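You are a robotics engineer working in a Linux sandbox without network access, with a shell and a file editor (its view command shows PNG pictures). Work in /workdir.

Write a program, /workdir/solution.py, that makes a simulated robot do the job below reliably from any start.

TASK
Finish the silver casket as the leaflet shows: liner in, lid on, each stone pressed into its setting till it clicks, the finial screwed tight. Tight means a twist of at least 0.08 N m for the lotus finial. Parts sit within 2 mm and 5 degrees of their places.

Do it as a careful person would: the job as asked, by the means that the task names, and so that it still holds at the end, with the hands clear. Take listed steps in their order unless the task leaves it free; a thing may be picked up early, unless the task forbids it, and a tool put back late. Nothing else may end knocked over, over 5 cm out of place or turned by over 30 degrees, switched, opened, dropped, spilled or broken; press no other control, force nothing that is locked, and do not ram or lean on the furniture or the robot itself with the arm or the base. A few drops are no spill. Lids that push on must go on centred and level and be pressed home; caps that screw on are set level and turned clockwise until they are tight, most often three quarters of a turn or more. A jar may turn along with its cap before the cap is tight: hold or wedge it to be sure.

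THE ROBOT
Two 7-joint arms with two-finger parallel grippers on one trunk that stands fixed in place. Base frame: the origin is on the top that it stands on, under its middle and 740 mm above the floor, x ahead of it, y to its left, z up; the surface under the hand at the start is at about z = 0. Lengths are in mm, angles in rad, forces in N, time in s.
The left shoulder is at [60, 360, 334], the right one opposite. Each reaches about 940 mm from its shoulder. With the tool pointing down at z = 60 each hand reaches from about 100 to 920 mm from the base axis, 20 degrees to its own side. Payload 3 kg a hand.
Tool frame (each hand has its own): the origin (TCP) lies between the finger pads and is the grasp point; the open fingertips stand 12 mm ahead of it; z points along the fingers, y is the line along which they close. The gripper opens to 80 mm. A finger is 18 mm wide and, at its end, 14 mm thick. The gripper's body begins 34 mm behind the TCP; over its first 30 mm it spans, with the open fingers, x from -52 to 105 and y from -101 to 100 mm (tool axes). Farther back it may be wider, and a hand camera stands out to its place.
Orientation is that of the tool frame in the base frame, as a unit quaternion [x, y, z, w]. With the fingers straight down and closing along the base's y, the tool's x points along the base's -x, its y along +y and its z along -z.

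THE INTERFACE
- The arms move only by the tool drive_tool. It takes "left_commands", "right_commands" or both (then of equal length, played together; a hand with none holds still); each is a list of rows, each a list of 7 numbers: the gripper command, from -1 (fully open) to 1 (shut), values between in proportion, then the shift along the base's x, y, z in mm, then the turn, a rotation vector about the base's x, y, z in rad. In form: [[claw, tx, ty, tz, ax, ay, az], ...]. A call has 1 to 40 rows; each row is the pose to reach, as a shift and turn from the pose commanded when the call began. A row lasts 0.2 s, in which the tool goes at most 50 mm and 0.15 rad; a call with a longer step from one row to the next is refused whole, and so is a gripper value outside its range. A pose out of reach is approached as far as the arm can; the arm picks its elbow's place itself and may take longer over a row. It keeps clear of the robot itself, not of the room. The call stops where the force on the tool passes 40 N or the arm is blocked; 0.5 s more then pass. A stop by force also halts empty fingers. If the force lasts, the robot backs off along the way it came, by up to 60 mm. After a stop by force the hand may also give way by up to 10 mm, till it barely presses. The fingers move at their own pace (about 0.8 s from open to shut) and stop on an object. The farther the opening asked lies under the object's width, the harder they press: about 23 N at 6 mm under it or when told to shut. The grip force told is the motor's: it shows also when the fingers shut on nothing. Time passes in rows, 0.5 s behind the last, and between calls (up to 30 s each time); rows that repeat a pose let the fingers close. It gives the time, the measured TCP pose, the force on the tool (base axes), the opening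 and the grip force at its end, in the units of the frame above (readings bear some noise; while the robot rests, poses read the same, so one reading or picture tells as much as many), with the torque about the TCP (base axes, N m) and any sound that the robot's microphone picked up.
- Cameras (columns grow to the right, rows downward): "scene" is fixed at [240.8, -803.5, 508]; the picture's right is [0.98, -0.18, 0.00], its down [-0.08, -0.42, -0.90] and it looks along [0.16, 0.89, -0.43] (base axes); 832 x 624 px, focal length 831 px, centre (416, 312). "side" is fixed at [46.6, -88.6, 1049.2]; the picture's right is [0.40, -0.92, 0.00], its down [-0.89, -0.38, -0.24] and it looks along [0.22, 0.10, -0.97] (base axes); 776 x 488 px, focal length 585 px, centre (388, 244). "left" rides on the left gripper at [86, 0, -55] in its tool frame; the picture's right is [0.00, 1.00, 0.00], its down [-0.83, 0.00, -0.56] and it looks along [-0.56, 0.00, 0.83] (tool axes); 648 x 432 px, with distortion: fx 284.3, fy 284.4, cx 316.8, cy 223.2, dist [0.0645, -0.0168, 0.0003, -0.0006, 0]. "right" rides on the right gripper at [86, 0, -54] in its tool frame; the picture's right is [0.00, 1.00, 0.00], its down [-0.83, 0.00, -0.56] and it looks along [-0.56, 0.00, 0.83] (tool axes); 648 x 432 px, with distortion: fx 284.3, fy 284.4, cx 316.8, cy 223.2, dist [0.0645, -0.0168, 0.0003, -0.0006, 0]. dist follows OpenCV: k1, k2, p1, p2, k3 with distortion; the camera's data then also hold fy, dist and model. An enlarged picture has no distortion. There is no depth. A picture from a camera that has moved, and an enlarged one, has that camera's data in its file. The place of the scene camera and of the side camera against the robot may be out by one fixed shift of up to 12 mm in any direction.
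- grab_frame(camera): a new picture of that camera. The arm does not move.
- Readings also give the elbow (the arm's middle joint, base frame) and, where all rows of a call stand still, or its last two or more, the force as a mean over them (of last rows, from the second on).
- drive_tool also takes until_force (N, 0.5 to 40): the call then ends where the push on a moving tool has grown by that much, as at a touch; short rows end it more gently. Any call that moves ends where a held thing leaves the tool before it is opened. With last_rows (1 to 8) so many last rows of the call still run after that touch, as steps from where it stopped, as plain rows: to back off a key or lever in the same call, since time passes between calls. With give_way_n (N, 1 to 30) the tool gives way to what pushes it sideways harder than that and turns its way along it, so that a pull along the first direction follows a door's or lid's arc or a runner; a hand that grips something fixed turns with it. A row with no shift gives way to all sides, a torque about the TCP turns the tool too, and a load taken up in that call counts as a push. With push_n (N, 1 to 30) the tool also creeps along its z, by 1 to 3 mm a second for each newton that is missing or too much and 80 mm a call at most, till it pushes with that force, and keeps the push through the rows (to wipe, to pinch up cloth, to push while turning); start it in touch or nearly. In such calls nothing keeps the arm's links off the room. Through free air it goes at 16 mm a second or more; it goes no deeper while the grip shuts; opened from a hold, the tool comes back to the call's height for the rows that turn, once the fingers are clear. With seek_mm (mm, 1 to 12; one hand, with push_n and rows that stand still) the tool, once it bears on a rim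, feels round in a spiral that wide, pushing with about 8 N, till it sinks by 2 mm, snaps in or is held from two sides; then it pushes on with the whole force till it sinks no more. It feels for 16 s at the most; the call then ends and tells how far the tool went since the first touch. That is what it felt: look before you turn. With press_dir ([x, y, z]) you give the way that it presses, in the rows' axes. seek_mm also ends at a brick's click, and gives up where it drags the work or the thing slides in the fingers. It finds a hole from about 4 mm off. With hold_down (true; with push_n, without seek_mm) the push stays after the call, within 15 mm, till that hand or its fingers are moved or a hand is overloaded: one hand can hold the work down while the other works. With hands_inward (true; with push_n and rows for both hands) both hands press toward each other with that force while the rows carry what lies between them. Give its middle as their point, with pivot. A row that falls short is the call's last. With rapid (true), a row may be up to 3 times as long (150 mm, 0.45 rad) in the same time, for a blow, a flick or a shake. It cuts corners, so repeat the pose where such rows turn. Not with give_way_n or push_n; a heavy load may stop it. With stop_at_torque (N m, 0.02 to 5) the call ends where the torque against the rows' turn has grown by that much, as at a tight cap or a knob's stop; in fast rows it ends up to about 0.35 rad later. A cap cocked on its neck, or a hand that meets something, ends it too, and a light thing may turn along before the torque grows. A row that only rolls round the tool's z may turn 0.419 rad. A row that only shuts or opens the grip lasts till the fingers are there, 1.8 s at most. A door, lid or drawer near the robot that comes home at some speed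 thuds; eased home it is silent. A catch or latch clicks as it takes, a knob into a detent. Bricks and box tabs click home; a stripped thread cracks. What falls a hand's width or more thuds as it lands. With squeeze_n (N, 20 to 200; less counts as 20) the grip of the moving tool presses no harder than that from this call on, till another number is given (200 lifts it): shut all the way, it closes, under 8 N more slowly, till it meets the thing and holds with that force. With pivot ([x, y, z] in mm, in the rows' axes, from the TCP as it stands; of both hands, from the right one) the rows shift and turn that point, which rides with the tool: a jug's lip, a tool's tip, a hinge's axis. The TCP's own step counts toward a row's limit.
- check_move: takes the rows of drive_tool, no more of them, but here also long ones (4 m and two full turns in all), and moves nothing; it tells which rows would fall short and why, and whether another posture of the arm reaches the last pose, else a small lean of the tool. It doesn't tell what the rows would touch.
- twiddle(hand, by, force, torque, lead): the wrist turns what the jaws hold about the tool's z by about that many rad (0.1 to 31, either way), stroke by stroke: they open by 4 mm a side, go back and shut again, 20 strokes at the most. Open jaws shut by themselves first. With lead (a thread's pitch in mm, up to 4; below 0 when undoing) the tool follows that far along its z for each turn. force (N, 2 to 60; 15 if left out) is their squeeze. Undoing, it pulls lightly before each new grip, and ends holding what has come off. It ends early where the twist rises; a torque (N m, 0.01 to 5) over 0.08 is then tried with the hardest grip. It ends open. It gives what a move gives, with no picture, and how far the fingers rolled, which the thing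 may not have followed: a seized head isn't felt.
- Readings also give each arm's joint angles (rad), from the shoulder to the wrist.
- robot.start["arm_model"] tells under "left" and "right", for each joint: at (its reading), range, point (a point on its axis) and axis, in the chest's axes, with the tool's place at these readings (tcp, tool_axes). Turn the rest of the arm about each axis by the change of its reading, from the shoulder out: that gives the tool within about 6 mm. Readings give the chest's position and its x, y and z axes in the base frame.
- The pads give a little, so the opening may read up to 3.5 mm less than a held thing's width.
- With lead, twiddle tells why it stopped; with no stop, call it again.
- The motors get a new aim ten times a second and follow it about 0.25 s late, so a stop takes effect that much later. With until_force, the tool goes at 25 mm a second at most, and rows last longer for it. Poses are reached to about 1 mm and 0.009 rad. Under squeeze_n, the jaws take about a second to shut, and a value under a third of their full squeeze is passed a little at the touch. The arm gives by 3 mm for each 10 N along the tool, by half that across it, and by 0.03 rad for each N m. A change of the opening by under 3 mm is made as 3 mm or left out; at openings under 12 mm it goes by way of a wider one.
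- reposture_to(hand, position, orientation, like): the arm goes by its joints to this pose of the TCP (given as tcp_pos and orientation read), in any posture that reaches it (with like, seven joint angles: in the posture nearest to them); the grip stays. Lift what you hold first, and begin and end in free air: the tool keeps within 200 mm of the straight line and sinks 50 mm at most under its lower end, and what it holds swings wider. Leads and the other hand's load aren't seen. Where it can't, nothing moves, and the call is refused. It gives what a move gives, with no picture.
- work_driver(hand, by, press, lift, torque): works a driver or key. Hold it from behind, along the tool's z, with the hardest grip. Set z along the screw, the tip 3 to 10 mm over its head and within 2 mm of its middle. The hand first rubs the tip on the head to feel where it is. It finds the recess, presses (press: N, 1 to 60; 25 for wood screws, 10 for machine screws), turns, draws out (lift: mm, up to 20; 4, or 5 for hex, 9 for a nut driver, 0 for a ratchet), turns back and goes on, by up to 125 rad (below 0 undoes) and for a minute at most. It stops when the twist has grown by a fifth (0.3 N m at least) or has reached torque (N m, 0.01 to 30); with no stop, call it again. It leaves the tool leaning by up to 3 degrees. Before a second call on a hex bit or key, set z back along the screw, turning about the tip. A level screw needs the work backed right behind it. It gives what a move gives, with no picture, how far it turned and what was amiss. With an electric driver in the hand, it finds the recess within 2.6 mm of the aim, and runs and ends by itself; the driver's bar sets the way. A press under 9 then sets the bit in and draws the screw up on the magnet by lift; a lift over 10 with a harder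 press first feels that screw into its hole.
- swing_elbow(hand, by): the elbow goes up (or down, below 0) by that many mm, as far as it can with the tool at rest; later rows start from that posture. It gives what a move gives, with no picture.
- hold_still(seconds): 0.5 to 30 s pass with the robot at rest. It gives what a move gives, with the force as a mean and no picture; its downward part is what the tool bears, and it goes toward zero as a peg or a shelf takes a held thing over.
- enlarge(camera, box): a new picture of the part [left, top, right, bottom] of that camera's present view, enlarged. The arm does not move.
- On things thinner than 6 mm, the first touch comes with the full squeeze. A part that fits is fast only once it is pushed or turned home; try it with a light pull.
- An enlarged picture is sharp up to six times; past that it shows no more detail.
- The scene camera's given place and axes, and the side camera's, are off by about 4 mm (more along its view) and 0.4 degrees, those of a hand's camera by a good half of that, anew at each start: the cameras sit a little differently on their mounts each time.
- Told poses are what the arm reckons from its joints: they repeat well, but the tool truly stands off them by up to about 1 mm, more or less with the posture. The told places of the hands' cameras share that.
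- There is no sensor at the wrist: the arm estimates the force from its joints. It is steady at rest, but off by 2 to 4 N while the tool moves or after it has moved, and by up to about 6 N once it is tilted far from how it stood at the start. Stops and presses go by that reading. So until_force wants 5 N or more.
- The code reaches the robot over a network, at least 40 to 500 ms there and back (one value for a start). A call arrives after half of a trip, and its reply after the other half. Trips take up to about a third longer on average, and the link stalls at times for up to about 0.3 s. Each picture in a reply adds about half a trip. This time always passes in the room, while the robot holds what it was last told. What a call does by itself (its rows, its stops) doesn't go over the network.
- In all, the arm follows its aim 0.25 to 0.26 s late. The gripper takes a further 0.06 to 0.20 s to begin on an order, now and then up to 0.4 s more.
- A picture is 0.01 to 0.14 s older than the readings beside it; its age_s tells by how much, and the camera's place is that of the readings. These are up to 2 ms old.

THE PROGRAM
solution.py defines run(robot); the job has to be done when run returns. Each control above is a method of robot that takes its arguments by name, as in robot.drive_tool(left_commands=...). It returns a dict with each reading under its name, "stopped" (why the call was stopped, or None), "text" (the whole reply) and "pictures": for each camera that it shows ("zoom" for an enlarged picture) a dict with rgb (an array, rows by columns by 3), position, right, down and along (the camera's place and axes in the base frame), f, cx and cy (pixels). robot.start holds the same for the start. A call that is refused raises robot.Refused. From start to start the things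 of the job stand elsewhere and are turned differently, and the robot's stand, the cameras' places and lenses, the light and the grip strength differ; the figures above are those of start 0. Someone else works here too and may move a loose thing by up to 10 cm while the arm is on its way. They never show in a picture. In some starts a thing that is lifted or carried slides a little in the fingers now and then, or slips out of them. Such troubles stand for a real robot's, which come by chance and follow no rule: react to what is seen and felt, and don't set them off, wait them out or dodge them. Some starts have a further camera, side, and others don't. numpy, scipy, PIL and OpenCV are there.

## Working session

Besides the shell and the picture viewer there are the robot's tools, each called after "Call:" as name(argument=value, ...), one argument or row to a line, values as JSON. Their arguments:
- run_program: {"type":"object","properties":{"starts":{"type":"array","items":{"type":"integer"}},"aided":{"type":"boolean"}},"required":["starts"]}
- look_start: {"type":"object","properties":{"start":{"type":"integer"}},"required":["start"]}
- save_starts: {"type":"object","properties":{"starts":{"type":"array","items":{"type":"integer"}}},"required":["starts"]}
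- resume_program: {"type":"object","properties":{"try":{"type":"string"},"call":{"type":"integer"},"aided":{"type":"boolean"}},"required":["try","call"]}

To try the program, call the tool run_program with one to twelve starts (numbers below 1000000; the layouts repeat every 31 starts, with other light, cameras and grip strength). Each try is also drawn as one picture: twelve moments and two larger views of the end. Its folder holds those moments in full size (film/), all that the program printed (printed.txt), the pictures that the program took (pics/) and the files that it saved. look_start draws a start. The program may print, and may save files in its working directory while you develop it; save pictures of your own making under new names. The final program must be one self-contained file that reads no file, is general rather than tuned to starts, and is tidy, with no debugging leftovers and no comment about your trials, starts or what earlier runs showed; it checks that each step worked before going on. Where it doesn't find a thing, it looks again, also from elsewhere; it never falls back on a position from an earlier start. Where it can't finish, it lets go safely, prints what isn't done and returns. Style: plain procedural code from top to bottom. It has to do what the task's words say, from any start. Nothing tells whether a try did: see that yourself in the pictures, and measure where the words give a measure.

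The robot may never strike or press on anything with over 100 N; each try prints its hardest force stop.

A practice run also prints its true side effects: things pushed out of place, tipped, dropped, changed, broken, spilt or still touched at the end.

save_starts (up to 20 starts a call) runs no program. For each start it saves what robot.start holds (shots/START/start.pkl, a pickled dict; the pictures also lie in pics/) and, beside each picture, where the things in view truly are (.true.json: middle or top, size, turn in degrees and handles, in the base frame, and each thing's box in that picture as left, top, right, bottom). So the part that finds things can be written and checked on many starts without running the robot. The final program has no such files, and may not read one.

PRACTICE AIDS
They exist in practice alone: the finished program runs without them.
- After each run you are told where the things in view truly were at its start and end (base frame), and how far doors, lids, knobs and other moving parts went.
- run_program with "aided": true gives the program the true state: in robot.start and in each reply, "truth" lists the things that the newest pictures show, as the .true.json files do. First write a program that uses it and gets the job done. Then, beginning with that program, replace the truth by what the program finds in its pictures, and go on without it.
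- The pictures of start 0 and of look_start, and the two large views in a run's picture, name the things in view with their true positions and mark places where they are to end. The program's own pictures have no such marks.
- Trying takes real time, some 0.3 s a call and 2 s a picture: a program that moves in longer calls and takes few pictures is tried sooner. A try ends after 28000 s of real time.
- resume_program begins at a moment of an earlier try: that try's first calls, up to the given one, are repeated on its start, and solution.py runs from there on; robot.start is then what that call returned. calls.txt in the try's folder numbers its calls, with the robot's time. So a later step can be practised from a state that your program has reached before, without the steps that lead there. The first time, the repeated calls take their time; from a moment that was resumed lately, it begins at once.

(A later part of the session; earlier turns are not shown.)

View /workdir/runs/059_start202/film.png

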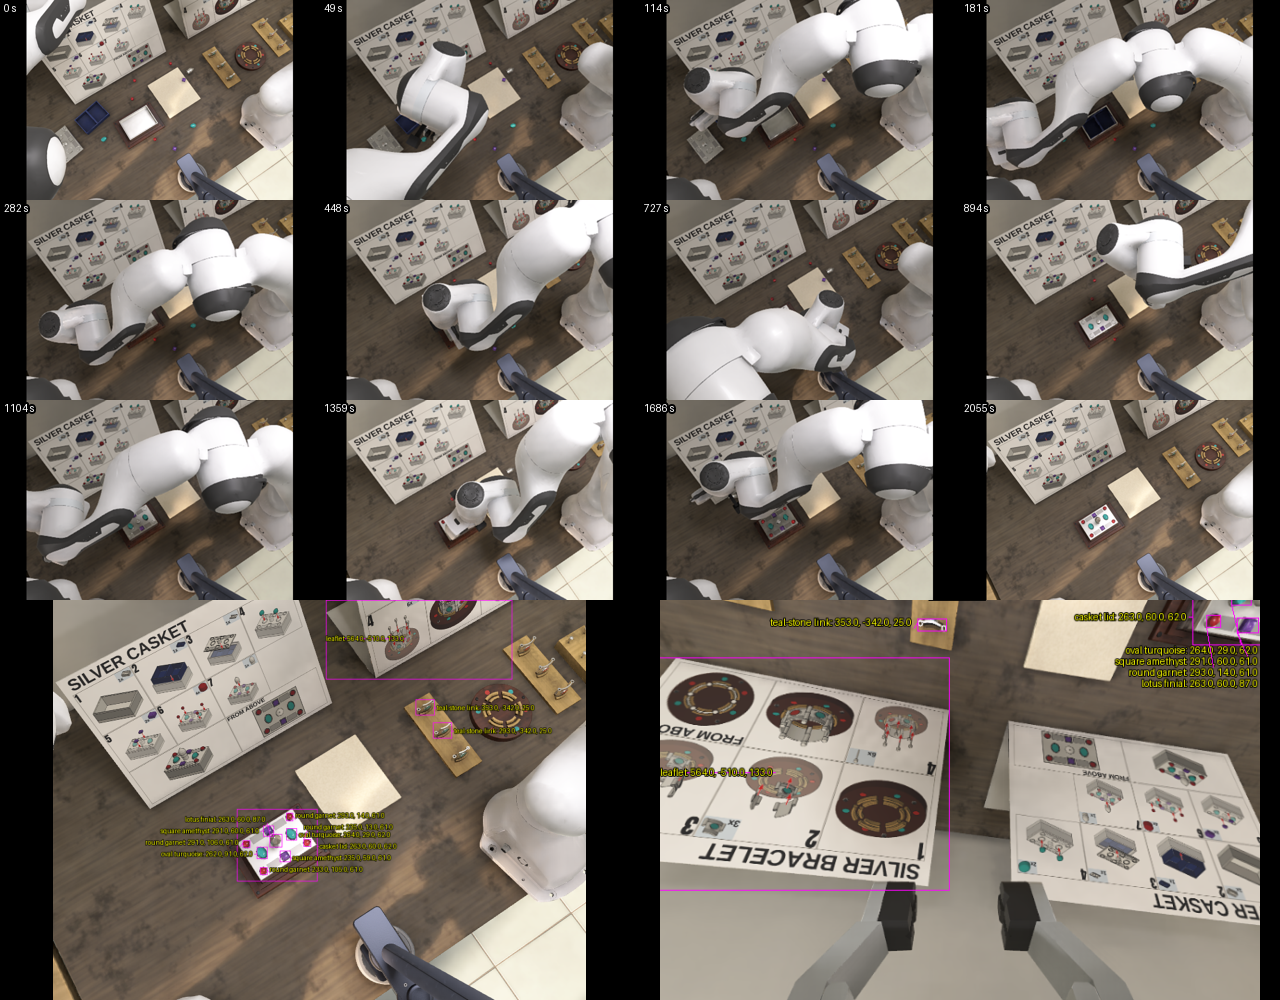

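```bash
cd /workdir; sed -n 900,1330p solution.py
```

```text
def standing_out(image, size):
    """How far each patch of that size exceeds its surroundings."""
    return blurred(image, size / 4) - blurred(image, size * 1.2)


def leaflet_heights(bright):
    """The slopes of the leaflets, whose front edges show as long steps from dark to bright."""
    step = cv2.filter2D(bright, -1, np.float32([[-0.2]] * 5 + [[0.2]] * 5)).clip(-0.3, 0.3)
    scores, yaws = outline_scores(step + 0j, line((0, -210, 0), (0, 210, 0)), np.arange(-15, 16, 1.5))
    heights = 1.75 * (MAP_X - 600)
    for at in peaks(scores * (MAP_X > 350) * (MAP_X < 560), 3, 380, 0.08):
        offset = (MAP_X - MAP_X[at] + 1j * (MAP_Y - MAP_Y[at])) * np.exp(-1j * np.radians(yaws[at]))
        heights = np.maximum(heights, 1.75 * (offset.real + 3) - 30 * np.maximum(np.abs(offset.imag) - 220, 0))
    return heights.clip(0, 272) + 900 * (MAP_X > 690)


def other_work(yellow, casket):
    """The heights of the neighbours' work to both sides, and of their wooden rests near by."""
    rests = (blurred(yellow, 3) - blurred(yellow, 70) > 0.14).astype(np.uint8)
    rests = cv2.morphologyEx(cv2.morphologyEx(rests, cv2.MORPH_CLOSE, disc(8)), cv2.MORPH_OPEN, disc(16))
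    away = np.abs(MAP_Y - casket[1, 3])
    rests = (16 * rests + 27 * cv2.erode(rests, disc(10))) * (away > 300)       # what they bear stands back from the rim
    return np.max([rests, np.clip(1.4 * (away - 450), 0, 210),
                   np.clip(1.75 * (MAP_X - 490), 0, 272) * (away > 400)], 0)


def doubts(kind):
    """A weight for each square that is low where a close look did not find a thing of that kind."""
    weights = np.ones(MAP_X.shape)
    for x, y, _ in (place for other, place in state["missing"] if other == kind):
        weights[np.hypot(MAP_X - x, MAP_Y - y) < 14] *= 0.6
    return weights


def resting_planes():
    """The planes, in the casket's frame, that a box may lie on in it, on its rim or leaning against it."""
    planes = [shift(z=16), shift(z=52)]
    for way in np.arange(0, 360, 22.5):
        reach = apply(turn(z=-way), EDGES["casket"][:, 0])[:, 0].max()
        rests = [(1, tilt) for tilt in range(25, 78, 10)]
        if way % 45 == 0:
            rests += [(share, tilt) for share in (1, 0.5, 0) for tilt in (-12, -24, -36)]
        planes += [turn(z=way) @ shift(share * reach, 0, 52) @ turn(y=tilt) for share, tilt in rests]
    return np.array(planes)


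def find_fallen(views, kind, casket):
    """The best match on each of those planes for a liner or a lid that has fallen on the casket."""
    steps = np.arange(-150, 151, CELL)
    sheet = lattice(steps, steps, [EDGES[kind][0, 0, 2]]).reshape(len(steps), -1, 3)
    weights, found = doubts(kind), []
    for plane in casket["pose"] @ resting_planes():
        facing = [view for view in views if unit(apply(inverse(plane), view["camera"][:3, 3]))[2] > 0.35]
        if facing:
            points = apply(plane, sheet)
            colours, shown = map(np.array, zip(*[colours_at(view, points) for view in facing]))
            tint = consensus(colours @ np.float32(HUES["amethyst"]), shown)
            blue = blurred(tint - np.median(tint), 15) > 0.25
            scores, yaws = outline_scores(edge_field(facing, points), EDGES[kind], range(0, 180, 4))
            scores *= (blue == (kind == "liner")) * (np.abs(sheet).max(2) < 85) * (points[..., 2] > 20) * weights[cells(points)]
            at = np.unravel_index(scores.argmax(), scores.shape)
            found.append(dict(kind=kind, score=scores[at], pose=plane @ shift(*sheet[at][:2]) @ turn(z=yaws[at])))
    return found


def find_boxes(views, kinds, allowed, blue, casket=None):
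    """Finds the large things of these kinds by their outlines, each where no other lies."""
    found = []
    for kind in kinds:
        scores, yaws = outline_scores(edge_field(views, squares(EDGES[kind][0, 0, 2])), EDGES[kind], range(0, 180, 3))
        scores *= (allowed & (blue == (kind == "liner"))) * doubts(kind)
        at = np.unravel_index(scores.argmax(), scores.shape)
        options = [dict(kind=kind, score=scores[at], pose=shift(MAP_X[at], MAP_Y[at]) @ turn(z=yaws[at]))]
        if kind in ("liner", "lid") and scores[at] < 0.35:
            options += find_fallen(views, kind, casket)
        best = max(options, key=lambda part: part["score"])
        if best["score"] > 0.18:
            found.append(best)
            allowed = allowed & ~covered(best, 30)
    return found


def excess(image, limit):
    """How far each square exceeds the middling value of its surroundings, up to that limit either way."""
    levels = np.uint8(np.clip(128 + 24 * image / limit, 0, 255))
    return limit * np.clip((levels - cv2.medianBlur(levels, 25).astype(np.float32)) / 24, -1, 1)


def find_finial(views, allowed, floor):
    """Finds the finial by its outline, lying or standing, and by its silver standing out in all views."""
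    flank = np.array([[z - 16, radius, 0] for radius, z in FINIAL_PROFILE])
    outline = [line(p * [1, side, 1], q * [1, side, 1], 2) for p, q in zip(flank, flank[1:]) for side in (1, -1)]
    outline = np.vstack(outline + [line((-16, -9, 0), (-16, 9, 0), 2)])
    lying, yaws = outline_scores(edge_field(views, squares(floor + 12)), outline, range(0, 360, 10))
    standing, _ = outline_scores(edge_field(views, squares(floor + 15)), oval(10.3, 10.3, 0, count=32), [0])
    greys, blues, seen = [], [], []
    for colours, shown in (from_above(view, floor + 14) for view in views):
        greys.append(blurred(np.abs(excess(colours.mean(2), 0.4)), 5))
        blues.append(blurred(excess(colours[..., 2] - colours[..., 0], 0.15), 5))
        seen.append(cv2.erode(shown.astype(np.uint8), disc(10)) > 0)
    silver = consensus(greys, seen, 0.3) + 2.5 * consensus(blues, seen, 0.3)
    room = distance_within(cv2.morphologyEx(allowed.astype(np.uint8), cv2.MORPH_CLOSE, disc(14)))
    weights = allowed * np.minimum(room / 30, 1) * np.where(np.sum(seen, 0) > 1, 1, 0.75) * doubts("finial")
    scores = (np.maximum(lying, standing) + silver - blurred(silver, 25)) * weights
    return [dict(kind="finial", score=scores[at], pose=shift(MAP_X[at], MAP_Y[at], floor[at]) @ (
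                 shift(z=10.3) @ turn(z=yaws[at]) @ shift(x=-16) @ turn(y=90) if lying[at] > standing[at] else np.eye(4)))
            for at in peaks(scores * np.where(floor < 10, 1, 0.5), 1, 25, 0.12)]


def find_small(views, allowed, floor):
    """Finds the stones by their colours, and the finial where there is no such colour."""
    colours, shown = map(np.array, zip(*[from_above(view, floor + 6) for view in views]))
    found, colourless = [], allowed
    for kind, hue in HUES.items():
        tint = consensus(colours @ np.float32(hue), shown, 0.62)
        scores = standing_out(tint, 12) * allowed * doubts(kind)
        colourless = colourless & (standing_out(tint, 16) < 0.12)
        for at in peaks(scores, 5, 18 if kind == "turquoise" else 11, 0.2):
            found.append(dict(kind=kind, score=scores[at], pose=shift(MAP_X[at], MAP_Y[at], floor[at])))
    return found + find_finial(views, colourless, floor)


def read_bench(views, done):
    """Maps the bench from the views and lists the things of the job, with those that are done."""
    colours, shown = map(np.array, zip(*[from_above(view, 6) for view in views]))
    blue = blurred(consensus(colours @ np.float32(HUES["amethyst"]), shown), 15) > 0.25
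    leaflets = leaflet_heights(consensus(colours.mean(3), shown))
    allowed = (MAP_X > -45) & shown.any(0) & (robot_heights() < 30) & (leaflets < 12)
    parts = sorted(done, key=lambda part: part["pose"][2, 3]) or find_boxes(views, ["casket"], allowed & (MAP_X < 500), blue)
    if not parts:
        return []
    parts[0]["set"] = True
    others = other_work(consensus(colours @ np.float32([0.5, 0.5, -1]), shown), parts[0]["pose"])
    state["ground"] = np.max([leaflets, others, robot_heights()], 0).astype(np.float32)
    allowed &= others < 30
    missing = [kind for kind in ("liner", "board", "lid") if kind not in [part["kind"] for part in parts]]
    parts = parts + find_boxes(views, missing, allowed & ~covered(parts[0], 30), blue, parts[0])
    floor = 0 * MAP_X
    for part in parts:
        if part["kind"] in ("board", "casket") or part["kind"] == "lid" and part.get("set"):
            base = apply(part["pose"], SOLIDS[part["kind"]][0])
            floor[footprint(base)] = base[:, 2].max()
            allowed |= footprint(base)
        else:
            allowed &= ~covered(part, 7 if part["kind"] in STONES else 2)
    return parts + find_small(views, allowed, floor)


VIEWPOINTS = (      # where the right and the left hand's cameras look down from
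    ([(370, -330), (370, -90), (200, -190)], [(200, 190), (370, 150), (370, 400), (250, 620)]),
    ([(300, -420), (300, -150), (150, -90), (400, 20)], [(150, 90), (300, 250), (330, 520), (150, 640)]))


def survey():
    """Looks over the whole bench, from other places than the last time, and lists the loose parts anew."""
    views = []
    for hand, spots in zip(("right", "left"), VIEWPOINTS[state["surveys"] % 2]):
        for x, y in spots:
            targets = [shift(x, y, 370) @ downward(yaw, 33) @ shift(-86, 0, 54) for yaw in range(0, 360, 30)]
            if travel_to_any(targets, hands=[hand]):
                state["opening"][hand] = 8
                nudge(hand, (0, 0, 0), rest=2)
                views.append(wide_view(hand))
    state["surveys"] += 1
    found = read_bench(views, [part for part in state["parts"] if part.get("set")]) if views else []
    state["parts"] = []
    for part in sorted(found, key=lambda part: (not part.get("set"), -part["score"])):
        if len(parts_of(part["kind"])) < len(SETTINGS.get(part["kind"], "1")):
            state["parts"].append(part)
    map_obstacles()


def parts_of(kind):
    return [part for part in state["parts"] if part["kind"] == kind]


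# ---------------------------------------------------------------- measuring parts closely

# The ways that a stone may lie (upright, upside down, on its side, leaning on something):
# the tilts to try, how far the tilt may vary, and how rare that is in the open and by a step.
RESTS = (((0,), 0.1, 0, 0), ((180,), 1.5, 4, 4), ((90,), 2, 3, 3), ((20, 45, 70), 7, 12, 3), ((115, 140, 160), 7, 14, 6))


def corners(part, T=None):
    return apply(part["pose"] if T is None else T, np.vstack(SOLIDS[part["kind"]]))


def middle(part):
    return apply(part["pose"], (0, 0, np.vstack(SOLIDS[part["kind"]])[:, 2].max() / 2))


def floors_near(point):
    """The heights of the level faces that a small part at that point may rest on, and whether
    one of them ends there."""
    floors, step = [0.0, 8.0], False        # the bench and the sorting board
    for part in state["parts"]:
        if part["kind"] in ("board", "casket", "lid"):
            *size, z = SOLIDS[part["kind"]][0].max(0)
            inside = min(size - np.abs(apply(inverse(part["pose"]), point)[:2]))
            floors += [part["pose"][2, 3] + z] * int(inside > -14)
            step |= abs(inside) < 14
    return np.array(floors), step


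def stone_outline(view, kind, centre):
    """How far a stone's patch of colour reaches in each direction of a view, and in which
    directions its end is in plain sight. None if no such patch lies near the centre."""
    tint = view["log"] @ np.float32(HUES[kind])
    tint -= np.median(tint)
    scale = magnification(view, centre)
    _, labels, stats, middles = cv2.connectedComponentsWithStats(np.uint8(tint > (0.35 if kind == "amethyst" else 0.5)))
    areas, gaps = stats[:, 4] / scale ** 2, np.linalg.norm(middles - project(view, centre), axis=1) / scale
    gaps[(areas < 30) | (areas > 520)] = np.inf
    if gaps.min() > 22:
        return None
    patch = labels == gaps.argmin()
    patch = (cv2.dilate(patch.astype(np.uint8), np.ones((7, 7))) > 0) & (tint > np.median(tint[patch]) / 2)
    patch = cv2.morphologyEx(patch.astype(np.uint8), cv2.MORPH_OPEN, np.ones((3, 3)))
    points = np.argwhere(patch)[:, ::-1]
    reach = points @ COMPASS.T
    ends = points[reach.argmax(0)]
    plain = cv2.erode(view["free"], np.ones((5, 5)))[ends[:, 1], ends[:, 0]]
    return dict(view=view, reach=reach.max(0) + 0.3, plain=plain / scale)


def outline_gaps(outline, points):
    """By how many mm the hull of the points passes the outline in each direction."""
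    return ((project(outline["view"], points) @ COMPASS.T).max(-2) - outline["reach"]) * outline["plain"]


def fit_outlines(kind, outlines, start, spread, floors):
    """Fits a stone's pose to its patches of colour, which may lack the walls that mirror the bench."""
    def gaps(x, pull):
        points = apply(varied(start, x), CORNERS[kind])
        seen = np.concatenate([outline_gaps(outline, points) for outline in outlines])
        afloat = np.abs(points[:, 2].min() - floors).min()
        return np.r_[np.arcsinh(seen / 0.25) * np.where(seen > 0, 0.3, 0.6), pull * np.tanh(afloat / 4), x / spread]

    x = np.zeros(6)
    for pull in (0, 25):
        x = least_squares(gaps, x, x_scale=np.array(spread, float), max_nfev=20, args=(pull,)).x
    return varied(start, x)


def stone_edges(kind, view, T):
    """The outline that a stone shows to a view, and the creases of its wall and base."""
    eye = apply(inverse(T), view["camera"][:3, 3])
    rings = CORNERS[kind].reshape(6, -1, 3)
    onward = np.roll(rings, -1, 1)
    facing = (np.cross(onward[:-1] - rings[:-1], rings[1:] - rings[:-1]) * (eye - rings[:-1])).sum(2) > 0
    ends = np.ones(rings.shape[1], bool)
    under, over = np.vstack([ends & (eye[2] < 0), facing]), np.vstack([facing, ends & (eye[2] > rings[-1, 0, 2])])
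    level = (under != over) | under & over & np.isin(range(6), (0, 1, 3 if kind == "turquoise" else 2))[:, None]
    upright = facing != np.roll(facing, 1, 1)
    pairs = zip(np.vstack([rings[level], rings[:-1][upright]]), np.vstack([onward[level], rings[1:][upright]]))
    return np.vstack([line(p, q, 1.0) for p, q in pairs])


def fit_stone(kind, views, T, spread):
    """Fits a stone's pose to its edges, each view being free to stand off a little. Gives the pose
    and how surely each of its edge points is in the pictures."""
    T = search_edges(views, lambda view, start: stone_edges(kind, view, start), T, spread)
    for reaches in ((0.8, 0.5), (0.6, 0.4, 0.3)):
        edges = [stone_edges(kind, view, T) for view in views]

        def model(x):
            return [(view, placed(shift(*view["camera"][:3, :2] @ slack) @ varied(T, x), own))
                    for view, own, slack in zip(views, edges, x[6:].reshape(-1, 2))]

        x, _ = fit_edges(model, spread + [0.3, 0.3] * len(views), reaches)
        T, seen = varied(T, x), model(x)
    return T, np.concatenate([crispness(*pair) for pair in seen])


def locate_stone(part, views):
    """A loose stone's pose, whichever way it lies; None if it is not there."""
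    kind, guess = part["kind"], middle(part)
    outlines = [outline for outline in (stone_outline(view, kind, guess) for view in views) if outline]
    if len(outlines) < min(len(views), 2):
        return None
    views = [outline["view"] for outline in outlines]
    centres = [2 * (o["reach"] @ COMPASS) / len(COMPASS) for o in outlines]
    centre = least_squares(lambda p: np.r_[np.ravel([project(o["view"], p) - c for o, c in zip(outlines, centres)]),
                                           p[2] - guess[2]], guess).x
    rolls = {"turquoise": (0, 45, 90, 135), "amethyst": (0, 45), "garnet": (0,)}[kind]
    floors, step = floors_near(centre)
    fits = []
    for tilts, loose, *rarity in RESTS:
        tries = [shift(*centre) @ turn(z=yaw) @ turn(y=tilt) @ turn(z=roll) @ shift(z=-4.5)
                 for tilt in tilts for roll in rolls for yaw in range(0, 360, 15)]
        misfit = 0
        for outline in outlines:
            gaps = outline_gaps(outline, np.array([apply(T, CORNERS[kind]) for T in tries]))
            misfit = misfit + ((gaps - gaps @ COMPASS @ COMPASS.T * 2 / len(COMPASS)) ** 2).sum(1)
        rough = fit_outlines(kind, outlines, tries[misfit.argmin()], [4, 4, 4, 3 * loose, 3 * loose, 30], floors)
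        T, sureness = fit_stone(kind, views, rough, [0.7, 0.7, 0.5, loose, loose, 4])
        afloat = np.clip(min(corners(part, T)[:, 2].min() - floors, key=abs), -4, 4)
        score = (sureness - 0.65).sum() / len(views) - 1.4 * afloat ** 2 - rarity[int(step)]
        fits.append((score, sureness.mean(), above(T, -afloat / 2 * (abs(afloat) < 4))))
    _, quality, T = max(fits, key=lambda fit: fit[0])
    return T if quality > 0.45 else None


def finial_edges(view, T):
    """The outline that the finial, collar and bud, shows to a view."""
    pieces = [CORNERS["finial"][keep] for keep in (CORNERS["finial"][:, 2] <= 9, CORNERS["finial"][:, 2] >= 9)]
    pixels = [project(view, apply(T, piece)).astype(np.float32) for piece in pieces]
    edges = []
    for piece, own, other in zip(pieces, pixels, pixels[::-1]):
        hull = piece[cv2.convexHull(own, returnPoints=False)[:, 0]]
        outline = np.vstack([line(p, q, 1.2) for p, q in zip(hull, np.roll(hull, -1, 0))])
        inside = [cv2.pointPolygonTest(cv2.convexHull(other), tuple(p), True) for p in project(view, apply(T, outline[:, 0]))]
        edges.append(outline[np.array(inside) < -1])
    return np.vstack(edges)


def visible_edges(kind, view, T):
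    if kind == "finial":
        return finial_edges(view, T)
    skirt = SKIRTS.get(kind, EDGES[kind][:0])
    outward = ((apply(inverse(T), view["camera"][:3, 3]) - skirt[:, 0]) * np.cross(skirt[:, 1], (0, 0, 1))).sum(1)
    return np.vstack([EDGES[kind], skirt[outward > 12]])


def fit_shape(kind, views, start, spread):
    """Fits the pose of a part that is known by its edges. Gives the pose and the fit's quality."""
    def shape(view, T):
        return visible_edges(kind, view, T)

    start = search_edges(views, shape, start, spread)
    for reaches in ((0.8,), (0.8,), (0.6, 0.4)):
        start = slide_edges(views, shape, start, 0.35)[1]       # a fit may have caught the edge next to the right one
        edges = [shape(view, start) for view in views]
        x, quality = fit_edges(lambda x: [(v, placed(varied(start, x), e)) for v, e in zip(views, edges)],
                               np.maximum(spread, 0.3), reaches)
        start = varied(start, x)
    return start, quality


def best_shape(kind, views, tries, enough):
    """The best of the fits from several starts and spreads; stops at one that is good enough."""
    fits = []
    for start, spread in tries:
        fits.append(fit_shape(kind, views, start, spread))
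        if fits[-1][1] > enough:
            break
    T, quality = max(fits, key=lambda fit: fit[1])
    return T, quality


def locate_finial(part, views):
    """The loose finial's pose, lying or standing; None if it is not there."""
    x, y, z = middle(part)
    floors = floors_near((x, y, z))[0]
    floor = floors[np.abs(z - (17 if lean(part["pose"]) < 45 else 10.3) - floors).argmin()]
    starts = [shift(x, y, floor + 10.3) @ turn(z=yaw) @ shift(x=-17) @ turn(y=90) for yaw in range(0, 360, 12)]
    found = sorted((slide_edges(views, finial_edges, T, 0.9) for T in starts + [shift(x, y, floor)]), key=lambda f: -f[0])
    T, quality = best_shape("finial", views, [(T, [0.8, 0.8, 0.8, 0.2, 0.2, 4]) for _, T in found[:8]], 0.7)
    return T if quality > 0.55 and np.linalg.norm(apply(T, (0, 0, 17)) - (x, y, z)) < 25 else None


def locate_box(part, views):
    """The pose of the casket, the liner or the lid; None if it is not there."""
    kind, guess = part["kind"], part["pose"]
    floors = np.array({"casket": [0], "liner": [0, 8, 16, 52], "lid": [0, 8, 46, 52]}[kind])
    flat = shift(*guess[:2, 3], floors[np.abs(floors - guess[2, 3]).argmin()]) @ turn(z=heading(guess))
    T, quality = best_shape(kind, views, [(flat, [k, k, 0.1, 0.05, 0.05, 0.7 * k]) for k in (3, 6, 1.5)], 0.75)
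    if quality > 0.55 and abs(T[2, 3] - flat[2, 3]) < 2.6 and lean(T) < 1.5:
        return T
    if part.get("set"):
        return None
    T, quality = best_shape(kind, views, [(guess, [k] * 6) for k in (2, 4, 7, 7, 10, 10)], 0.75)
    return T if quality > 0.55 else None


def locate(part, views):
    """Measures a part anew. False if it is not where it was."""
    T = (locate_stone if part["kind"] in STONES else locate_finial if part["kind"] == "finial" else locate_box)(part, views)
    if T is None or any(other is not part and other.get("set") and apart(other["pose"], T)[0] < 6 for other in parts_of(part["kind"])):
        return False
    part["pose"] = T
    return True


def view_of(hand, part):
    """A close view of a part."""
    points = apply(part["pose"], EDGES["casket"][:, 0]) if part["kind"] == "casket" else corners(part)
    return close_view(hand, points, 12 if part["kind"] in CORNERS else 8)


def past_load(view):
    """The view without what lies behind the held part."""
    hidden = np.zeros_like(view["free"])
    if state["held"]:
        outline = project(view, apply(view["tool"], corners(*state["held"][1:])))
        cv2.fillConvexPoly(hidden, cv2.convexHull(outline.astype(np.int32)), 1)
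    return dict(view, free=view["free"] * (1 - cv2.dilate(hidden, np.ones((9, 9)))))


# ---------------------------------------------------------------- planning grips

ROUND = ("lid", "garnet", "finial")         # gripped on a round part, from any side
# Where a part is gripped: the height of that point on its axis, how far ahead of the TCP the
# point is best held, and how far at the most.
GRIPS = {"liner": (22, 0, 8), "lid": (19, 7, 10), "finial": (16, 6.5, 10), **dict.fromkeys(STONES, (3.15, 6, 12.2))}
HOVER = {"liner": 90, "lid": 70, **dict.fromkeys(CORNERS, 45)}     # a part is measured from that high over its grip
TILTS = (0, 10, 20, 30, 40, 48, 55, -10, -20, -27, -33)


def width_along(part, axis):
    """The part's width where it is gripped, along an axis of the base frame."""
    if part["kind"] in CORNERS:
        return np.ptp(corners(part) @ axis)
    return {"liner": 6.0, "lid": 16.0}[part["kind"]]


def closing_yaws(part, step):
    """The tool's headings for gripping a part, each with how far the pads then are from square."""
    kind, R = part["kind"], part["pose"][:3, :3]
    if kind in ROUND:
        first = R[:, 2] if abs(R[2, 2]) < 0.97 else np.array([1, 0, 0])
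    else:
        first = R[:, np.abs(R[2, :2]).argmin()]
    for yaw in np.degrees(np.arctan2(first[1], first[0])) + np.arange(0, 360, step):
        across = np.abs(turn(z=yaw)[:3, 1] @ R)
        square = np.hypot(*across[:2]) if kind in ROUND else across[0] if kind == "liner" else across[:2].max()
        yield yaw, np.degrees(np.arccos(min(square, 1)))
```

```bash
cd /workdir; sed -n 1330,1700p solution.py
```

```text
def pad_place(kind, slopes, side):
    """Where on the pads (across, ahead) to hold a part so that at each tilt the fingertips keep a gap
    to the floor, which lies so far under the gripped point, and the hand's body stays off it. A side
    of 1 or -1 asks for that edge of the pads."""
    across = np.arange(-6, 6.1, 1)
    ahead = np.full(len(across), GRIPS[kind][1], float)
    for tilt, floor, gap in slopes:
        down = -downward(0, tilt)[2, :3]
        depth = max(FINGERTIP * down[2] + 8.4 * abs(down[0]) + gap, (HAND_BODY @ down).max() + min(gap + 1.5, 2.8))
        ahead = np.maximum(ahead, (depth - across * down[0] - floor) / down[2])
    best = (ahead + 0.25 * np.abs(across) - 2 * side * across + 40 * (ahead >= GRIPS[kind][2])).argmin()
    return across[best], ahead[best]


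def resting_lean(kind, leaning):
    """The lean at which a part comes to rest when it is let go at this lean."""
    if kind == "finial":
        return 0 if leaning < 17 else 90
    return 0 if leaning < 38 else 90 if leaning < 103 else 180


def rested(part, T, floor):
    """The pose in which a part comes to rest on a floor when it is let go at T."""
    centre, axis = middle(dict(part, pose=T)), unit(np.cross((0, 0, 1), T[:3, 2]))
    T = shift(*centre) @ turn(*axis * (resting_lean(part["kind"], lean(T)) - lean(T))) @ shift(*-centre) @ T
    return above(T, floor - corners(part, T)[:, 2].min())


def grips(part, yaw_step, tilts=TILTS, gaps=(2.7, 1.3, 3.8), side=0):
    """The ways to grip a part: the tool's pose, its opening, the tilt to let go at, a cost, and
    whether the part sits square enough in it to go straight to its place. A gap is the fingertips' height
    over a small part's floor."""
    kind, T = part["kind"], part["pose"]
    point = apply(T, (0, 0, GRIPS[kind][0]))
    solid, upright = corners(part), lean(T) < 8
    for yaw, skew in closing_yaws(part, yaw_step):
        axis = turn(z=yaw)[:3, 1]
        if kind == "liner" and skew > 16:
            continue
        lengthwise = kind != "turquoise" or abs(axis @ T[:3, 1]) > 0.7
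        opening = width_along(part, axis) + (10 if kind in CORNERS else 20)
        for tilt in tilts:
            for after in TILTS if tilts is TILTS and not upright else [tilt]:
                spin = turn(*axis * (after - tilt))[:3, :3]
                leaning = np.degrees(np.arccos(np.clip(spin[2] @ T[:3, 2], -1, 1)))
                rest = resting_lean(kind, leaning)
                if after != tilt and rest >= max(resting_lean(kind, lean(T)), 1):
                    continue
                for gap in gaps if kind in CORNERS else (0,):
                    spot = point + (0, 0, max(gap - 2.7, 2 * abs(side)))        # a shallow grip takes the part higher up
                    floors = [((spot - solid) @ up).max() if gap else 14 if kind == "liner" else 5 for up in ((0, 0, 1), spin[2])]
                    across, ahead = pad_place(kind, [(tilt, floors[0], gap), (after, floors[1], -2)], side)     # it may drop a little
                    final = upright and skew < 3 and lengthwise and gap in (0, 2.7) and not side
                    cost = 2 * abs(side) + skew / 12 + (abs(tilt) + abs(after)) / 60 + 0.4 * (tilt < -25) + 0.4 * (after < -25) + max(gap - 3.3, 0)
                    if upright:
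                        cost += 0.3 * (gap == 1.3)
                    else:
                        cost += rest / 10 + max(leaning - rest - 8, 0) / 10 + 2 * (not lengthwise) + 0.6 * max(ahead - 9, 0)
                    if ahead < GRIPS[kind][2]:
                        yield dict(tool=shift(*spot) @ downward(yaw, tilt) @ shift(-across, 0, -ahead),
                                   opening=opening, after=after, final=final, cost=cost)


def askew(part):
    """Whether the part is a liner or a lid that leans on something."""
    return part["kind"] not in CORNERS and lean(part["pose"]) >= 8


def askew_grips(part):
    """The ways to grip a leaning box: as if it lay level, or the liner across its outer walls."""
    liner = part["kind"] == "liner"
    for grip in grips(dict(part, pose=np.eye(4)), 90 if liner else 15):
        for way in [grip] + [dict(grip, tool=turn(z=90) @ grip["tool"], opening=80, final=False)] * liner:
            T = part["pose"] @ way["tool"]
            yield dict(way, tool=T, cost=way["cost"] + (180 - lean(T)) / 20 + 4 * abs(T[2, 1]))


def hover_height(part):
    return HOVER[part["kind"]] + 0.7 * lean(part["pose"]) * askew(part)


def off_centre(part, options):
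    """The grips shifted aside, so that one closing finger sweeps the part over the level floor to the other."""
    floor = corners(part)[:, 2].min()
    for grip in options:
        for share in (0, 0.5, -0.5, 1, -1):
            offset = share * (82 - max(grip["opening"], 20)) / 2
            T = grip["tool"] @ shift(y=offset)
            if abs(state["heights"][2][cells(T[:3, 3])] - floor) < 3:
                yield dict(grip, tool=T, opening=min(grip["opening"] + 2 * abs(offset), 80), final=False,
                           cost=grip["cost"] + 2 * abs(share))


def symmetries(kind):
    return range(0, 360, {"garnet": 15, "finial": 15, "amethyst": 90}.get(kind, 180))


def reachable(hand, tools, costs, height):
    """The tool poses that the hand reaches from that height over them, easiest first: the cost,
    the number of the pose and the posture at that height."""
    usable = np.flatnonzero(np.isfinite(costs))
    if not len(usable):
        return []
    targets = np.array(tools)[usable]
    q, effort = postures(hand, shift(z=height) @ targets)
    lower_q, reached = solve_joints(hand, targets, q, 10, relax=0.03)
    effort[~reached | (arm_clearance(hand, lower_q) < 0)] = np.inf
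    return sorted([(costs[i] + effort[k], i, q[k]) for k, i in enumerate(usable) if np.isfinite(effort[k])], key=lambda o: o[0])


def placings(hand, part, hold, job):
    """The ways to put a part, held like that, in its place, easiest first: the cost, the tool's
    pose, and the posture and height from which the tool comes down."""
    tools = [seat(job) @ shift(z=job["proud"]) @ turn(z=by) @ inverse(hold) for by in symmetries(part["kind"])]
    opening = width_along(part, (part["pose"] @ inverse(hold))[:3, 1]) + 5
    costs = body_crowding(tools) + (finger_crowding(shift(z=1) @ tools, opening) if part["kind"] in STONES else 0)
    ways = []
    for height in (HOVER[part["kind"]], CEILING - tools[0][2, 3]):
        ways = [(cost, tools[i], q, height) for cost, i, q in reachable(hand, tools, costs, height)] or ways
        if ways and ways[0][2][5] > 0:
            break
    return ways


def seat(job):
    return job["host"]["pose"] @ shift(*job["at"])


def easiest_placing(part, job):
    """The least that it costs to put a part in its place, the hand that does it so, and the tool's
    tilt: none, but for a stone whose setting lies close under a shoulder."""
    seated = dict(part, pose=seat(job))
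    map_obstacles(without=part)
    for tilt in (0, -10, -20) if part["kind"] in STONES else (0,):
        holds = [inverse(grip["tool"]) @ seat(job) for grip in grips(seated, 45, [tilt]) if grip["final"]][:4]
        ways = [(way[0], hand, tilt) for hand in HANDS for hold in holds for way in placings(hand, seated, hold, job)]
        if ways:
            return min(ways)
    raise Stuck(f"neither hand reaches the {part['kind']}'s place")


def ranked(part, job, options, settled, loyalty):
    """The best few of the grips, each with the hand and the posture for it. Loyalty is the cost of
    turning the settled hand from where it is."""
    options = [dict(option, final=option["final"] and option["after"] == job["tilt"]) for option in options]
    sunk = np.clip(state["heights"][2][cells(middle(part))] - corners(part)[:, 2].min(), 0, 1.2)
    tools = shift(z=sunk) @ np.array([option["tool"] for option in options])    # a part rests on its floor
    openings = np.array([np.ceil(option["opening"] / 2) * 2 for option in options])
    detour = 4 + 1.5 * job["detours"]           # the cost of putting the part down on the way
    costs = np.array([option["cost"] + detour * (not option["final"]) for option in options]) + body_crowding(tools)
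    costs[clearance(shift(z=hover_height(part) / 2) @ tools, HAND_BODY, 2) < 0] = np.inf
    for opening in set(openings[np.isfinite(costs)]):
        same = np.isfinite(costs) & (openings == opening)
        costs[same] += finger_crowding(tools[same], opening, shutting=True)
    found = []
    for hand in HANDS:
        extra = 0.7 * state["parked"][hand] + np.zeros(len(options))
        if settled:
            extra += [loyalty * (min(apart(tool(hand), T)[1] / 12, 1) if hand == settled else 2) for T in tools]
        order = np.argsort(costs + extra)
        ways = []
        for batch in (order[:60], order[60:240], order[240:1200:4]):
            if not ways or ways[0][0] > (costs + extra)[batch].min(initial=np.inf) + 2:
                ways += reachable(hand, tools, np.where(np.isin(np.arange(len(order)), batch), costs + extra, np.inf), hover_height(part))
                ways.sort(key=lambda way: way[0])
        for cost, i, q in ways[:14]:
            if any(plan["cost"] < cost for plan in found):
                break
            plan = dict(options[i], hand=hand, q=q)
            if plan["final"]:
                ends = placings(hand, part, inverse(plan["tool"]) @ part["pose"], job)
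                effort = (ends[0][0] - job["ease"]) / 2 if ends else np.inf
                plan["final"] = effort < detour
                cost += min(effort, detour)
            found.append(dict(plan, cost=cost))
    return sorted(found, key=lambda plan: plan["cost"])


def best_plan(part, job, settled=None, loyalty=0):
    """The best way to take up a part; None if there is none."""
    map_obstacles(without=part)
    if askew(part):
        return next(iter(ranked(part, job, list(askew_grips(part)), settled, loyalty)), None)
    options = list(grips(part, 15))
    found = ranked(part, job, options, settled, loyalty)
    if not found or found[0]["cost"] > min(option["cost"] for option in options) + 15:
        found += ranked(part, job, options[:1] + list(off_centre(part, grips(part, 7.5))), settled, loyalty)
    for side in (0, 1, -1):
        if not found:
            finer = grips(part, 4, np.arange(-37, 57, 1.5), (1.3, 3.8, 5.6), side)
            found = ranked(part, job, options[:1] + list(off_centre(part, finer)), settled, loyalty)
    return min(found, key=lambda plan: plan["cost"], default=None)


def free_spots(hand, part, job):
    """Open, level places on the bench where this hand can leave a part for the hand that sets it."""
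    heights = state["heights"][2]
    room = np.maximum(distance_within((heights < 1) & (MAP_X > 0)), distance_within(np.abs(heights - 8) < 1) - 30)
    room -= 18 if part["kind"] in CORNERS else 44
    scores = np.minimum(room, 32) / 8 + np.minimum(distance_within(heights < 35), 115) / 40
    scores -= np.hypot(MAP_X - seat(job)[0, 3], MAP_Y - seat(job)[1, 3]) / 400
    for arm in (hand, job["setter"]):
        scores -= np.maximum(np.abs(np.hypot(MAP_X - 60, MAP_Y - 360 * SIDE[arm]) - 540) - 150, 0) / 30
    scores[room < 3] = -np.inf
    return [(MAP_X[at], MAP_Y[at], float(heights[at]), -scores[at]) for at in peaks(scores, 10, 55, -20)]


def ways_down(job, tilt):
    """The tool poses and postures for leaving the held part on a free spot, the tool at that tilt;
    first those after which the part is easiest to take up again."""
    hand, part, hold = state["held"]
    map_obstacles(without=part)
    tools, costs, floors = [], [], []
    for x, y, z, cost in free_spots(hand, part, job):
        for T in (downward(yaw, tilt) for yaw in range(0, 360, 20)):
            centre = middle(dict(part, pose=T @ hold))
            lowest = min(apply(T, points)[:, 2].min() - gap
                         for points, gap in ((corners(part, hold), 0), (finger_points(0), 0.6), (HAND_BODY, 2.6)))
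            tools.append(shift(x - centre[0], y - centre[1], z - lowest) @ T)
            outward = unit(np.array([x - 60, y - 360 * SIDE[hand]]))
            costs.append(cost + 2 * abs((T @ hold)[:2, 2] @ outward + 0.3))     # a lying part's top to the side
            floors.append(z)
    if not tools:
        return []
    costs = (costs + body_crowding(tools) + finger_crowding(tools, float(reading(hand, "width")) + 12)
             + crowding(tools, corners(part, hold), ((4, -1, np.inf), (16, -1, 1))))
    found = []
    for cost, i, q in reachable(hand, tools, costs, 25):
        if len(found) == 20 or len(found) > 3 and min(way[0] for way in found) < cost / 2 + 1.5:
            break
        if not any(np.less(apart(tools[i], way[1]), (30, 50)).all() for way in found):
            part["pose"] = rested(part, tools[i] @ hold, floors[i])
            plan = best_plan(part, job)
            found.append((cost / 2 + (plan["cost"] if plan else 50), tools[i], q))
    return [way[1:] for way in sorted(found, key=lambda way: way[0])]


# ---------------------------------------------------------------- taking up and putting down

def foreseen(hand, T):
    """The view that a hand's camera will have when the tool is at T, without a picture."""
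    view = dict(state["lens"][hand], tool=T, camera=T @ state["mount"][hand], opening=state["opening"][hand])
    return past_load(dict(view, free=unobstructed(view)))


def in_sight(view, points):
    """The share of the points that a view has in plain sight."""
    return sample(view["free"], project(view, points)[:, None]).mean()


def slant(view, part):
    """How far from the vertical a view looks at a part; None if it does not have the whole part in plain sight."""
    ray = np.linspace(middle(part), view["camera"][:3, 3], 30)[2:]
    if in_sight(view, middle(part) + 1.3 * (corners(part) - middle(part))) == 1 and (ray[:, 2] > state["heights"][2][cells(ray)]).all():
        return np.degrees(np.arccos(unit(ray[-1] - ray[0])[2]))
    return None


def side_steps(hand, part):
    """Tool poses a step from the present one that show a part from other directions: for a large
    part the fullest view, for a small one the steepest and the flattest view that can be had."""
    hover = tool(hand)
    axes = np.array([unit(np.cross(hover[:3, 1], (0, 0, -1))), hover[:3, 1], (0, 0, 1)])
    steps = [step for step in lattice(range(-90, 91, 30), (0, -70, 70), (0, 30)) if step[:2].any()]
    views = [foreseen(hand, shift(*step @ axes) @ hover) for step in steps]
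    if part["kind"] in CORNERS:
        slants = [slant(view, part) for view in views]
        faults = [[np.inf if angle is None else abs(angle - best) for angle in slants] for best in (5, 62)]
    else:
        rim = apply(part["pose"], EDGES[part["kind"]][:, 0])
        faults = [[-40 * in_sight(view, rim) + np.linalg.norm(step - (-70, 0, 0)) / 6 for view, step in zip(views, steps)]]
    places = []
    for costs in faults + np.linalg.norm(steps, axis=1) / 10:
        tools = (views[i]["tool"] for i in np.argsort(costs)[:20] if np.isfinite(costs[i]))
        places.append(next((T for T in tools if way_is_clear(hand, T)), None))
    return [T for T in places if T is not None]


def look_from_above(hand, part):
    """Measures the part under the hand, from there and from a step or two aside."""
    hover, views = tool(hand), []
    for place in side_steps(hand, part) + [hover]:
        if views and place is not hover:
            move(hand, hover, stride=25)
        move(hand, place, stride=25, rest=2)
        views.append(past_load(view_of(hand, part)))
    return locate(part, views)


def inspect(part):
    """Measures a part from wherever a hand can look down on it. False if it is not there."""
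    targets = [shift(*middle(part)) @ shift(z=height) @ downward(yaw, tilt)
               for yaw in range(0, 360, 30) for tilt in (0, 30) for height in (70, 120)]
    map_obstacles()
    hand = travel_to_any(targets, costs=[T[2, 3] / 40 for T in targets])
    if hand:
        map_obstacles(without=part if part["kind"] in CORNERS else None)
        set_opening(hand, 60)
    return bool(hand) and look_from_above(hand, part)


def approach(part, job):
    """Brings a hand over a part and measures it there. Gives the plan for taking it up, or None
    if the part is not there or out of the hands' reach."""
    hand, looks = None, 0
    for _ in range(14):
        plan, height = best_plan(part, job, hand, looks ** 2), hover_height(part)
        if plan is None and looks:
            break
        if plan is None:
            there = inspect(part)
        else:
            gap, angle = apart(tool(plan["hand"]), above(plan["tool"], height))
            if plan["hand"] == hand and gap < 12 and angle < 10:
                return plan
            before, hand = hand, plan["hand"] if travel(plan["hand"], plan["tool"], plan["q"], height) else None
            if hand is None:
                continue
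            if hand == before and looks > 2:
                return plan
            set_opening(hand, max(plan["opening"], 40))
            there = look_from_above(hand, part)
        if not there:
            state["missing"].append((part["kind"], middle(part)))
            survey()
            return None
        looks += 1
    part["score"] = 0       # others of its kind come first
    return None


def squared(part, T):
    """A part's pose once the fingers of the tool at T have turned it square to their pads."""
    if part["kind"] in ROUND or lean(part["pose"]) > 8:
        return part["pose"]
    return part["pose"] @ turn(z=(heading(T) - heading(part["pose"]) + 45) % 90 - 45)


def take_up(hand, part, target, opening):
    """Grips a part from above and lifts it. False if something is in the fingers' way or the grip fails."""
    entry = shift(*part["pose"][:3, 2] * 22 * askew(part)) @ target      # a leaning box is entered along its axis
    height = tool(hand)[2, 3] - entry[2, 3]
    state["opening"][hand] = opening
    settle(hand, above(entry, height), within=1.0)
    if not (lower(hand, height - 6) or lower(hand, 5, stride=1.2)):
        settle(hand, target, within=0.5, until_force=9)
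        set_opening(hand, 0)
        hold = inverse(tool(hand)) @ squared(part, tool(hand))
        hold[1, 3] -= apply(hold, (0, 0, GRIPS[part["kind"]][0]))[1]
        if holds(hand, part):
            nudge(hand, (0, 0, 12), stride=3, rest=2)
            if holds(hand, part):
                state["held"] = (hand, part, hold)
            else:
                lower(hand, 12, stride=1.5, force=6)
        if not state["held"]:
            set_opening(hand, opening)
    nudge(hand, (0, 0, target[2, 3] + 45 - tool(hand)[2, 3]), stride=12)
    return bool(state["held"])


def let_go(by):
    """Opens the holding hand a little and draws it straight up."""
    hand, part, hold = state["held"]
    part["pose"], state["held"] = tool(hand) @ hold, None
    set_opening(hand, reading(hand, "width") + by)
    nudge(hand, (0, 0, 24), stride=6)


def put_down(job, tilt):
```

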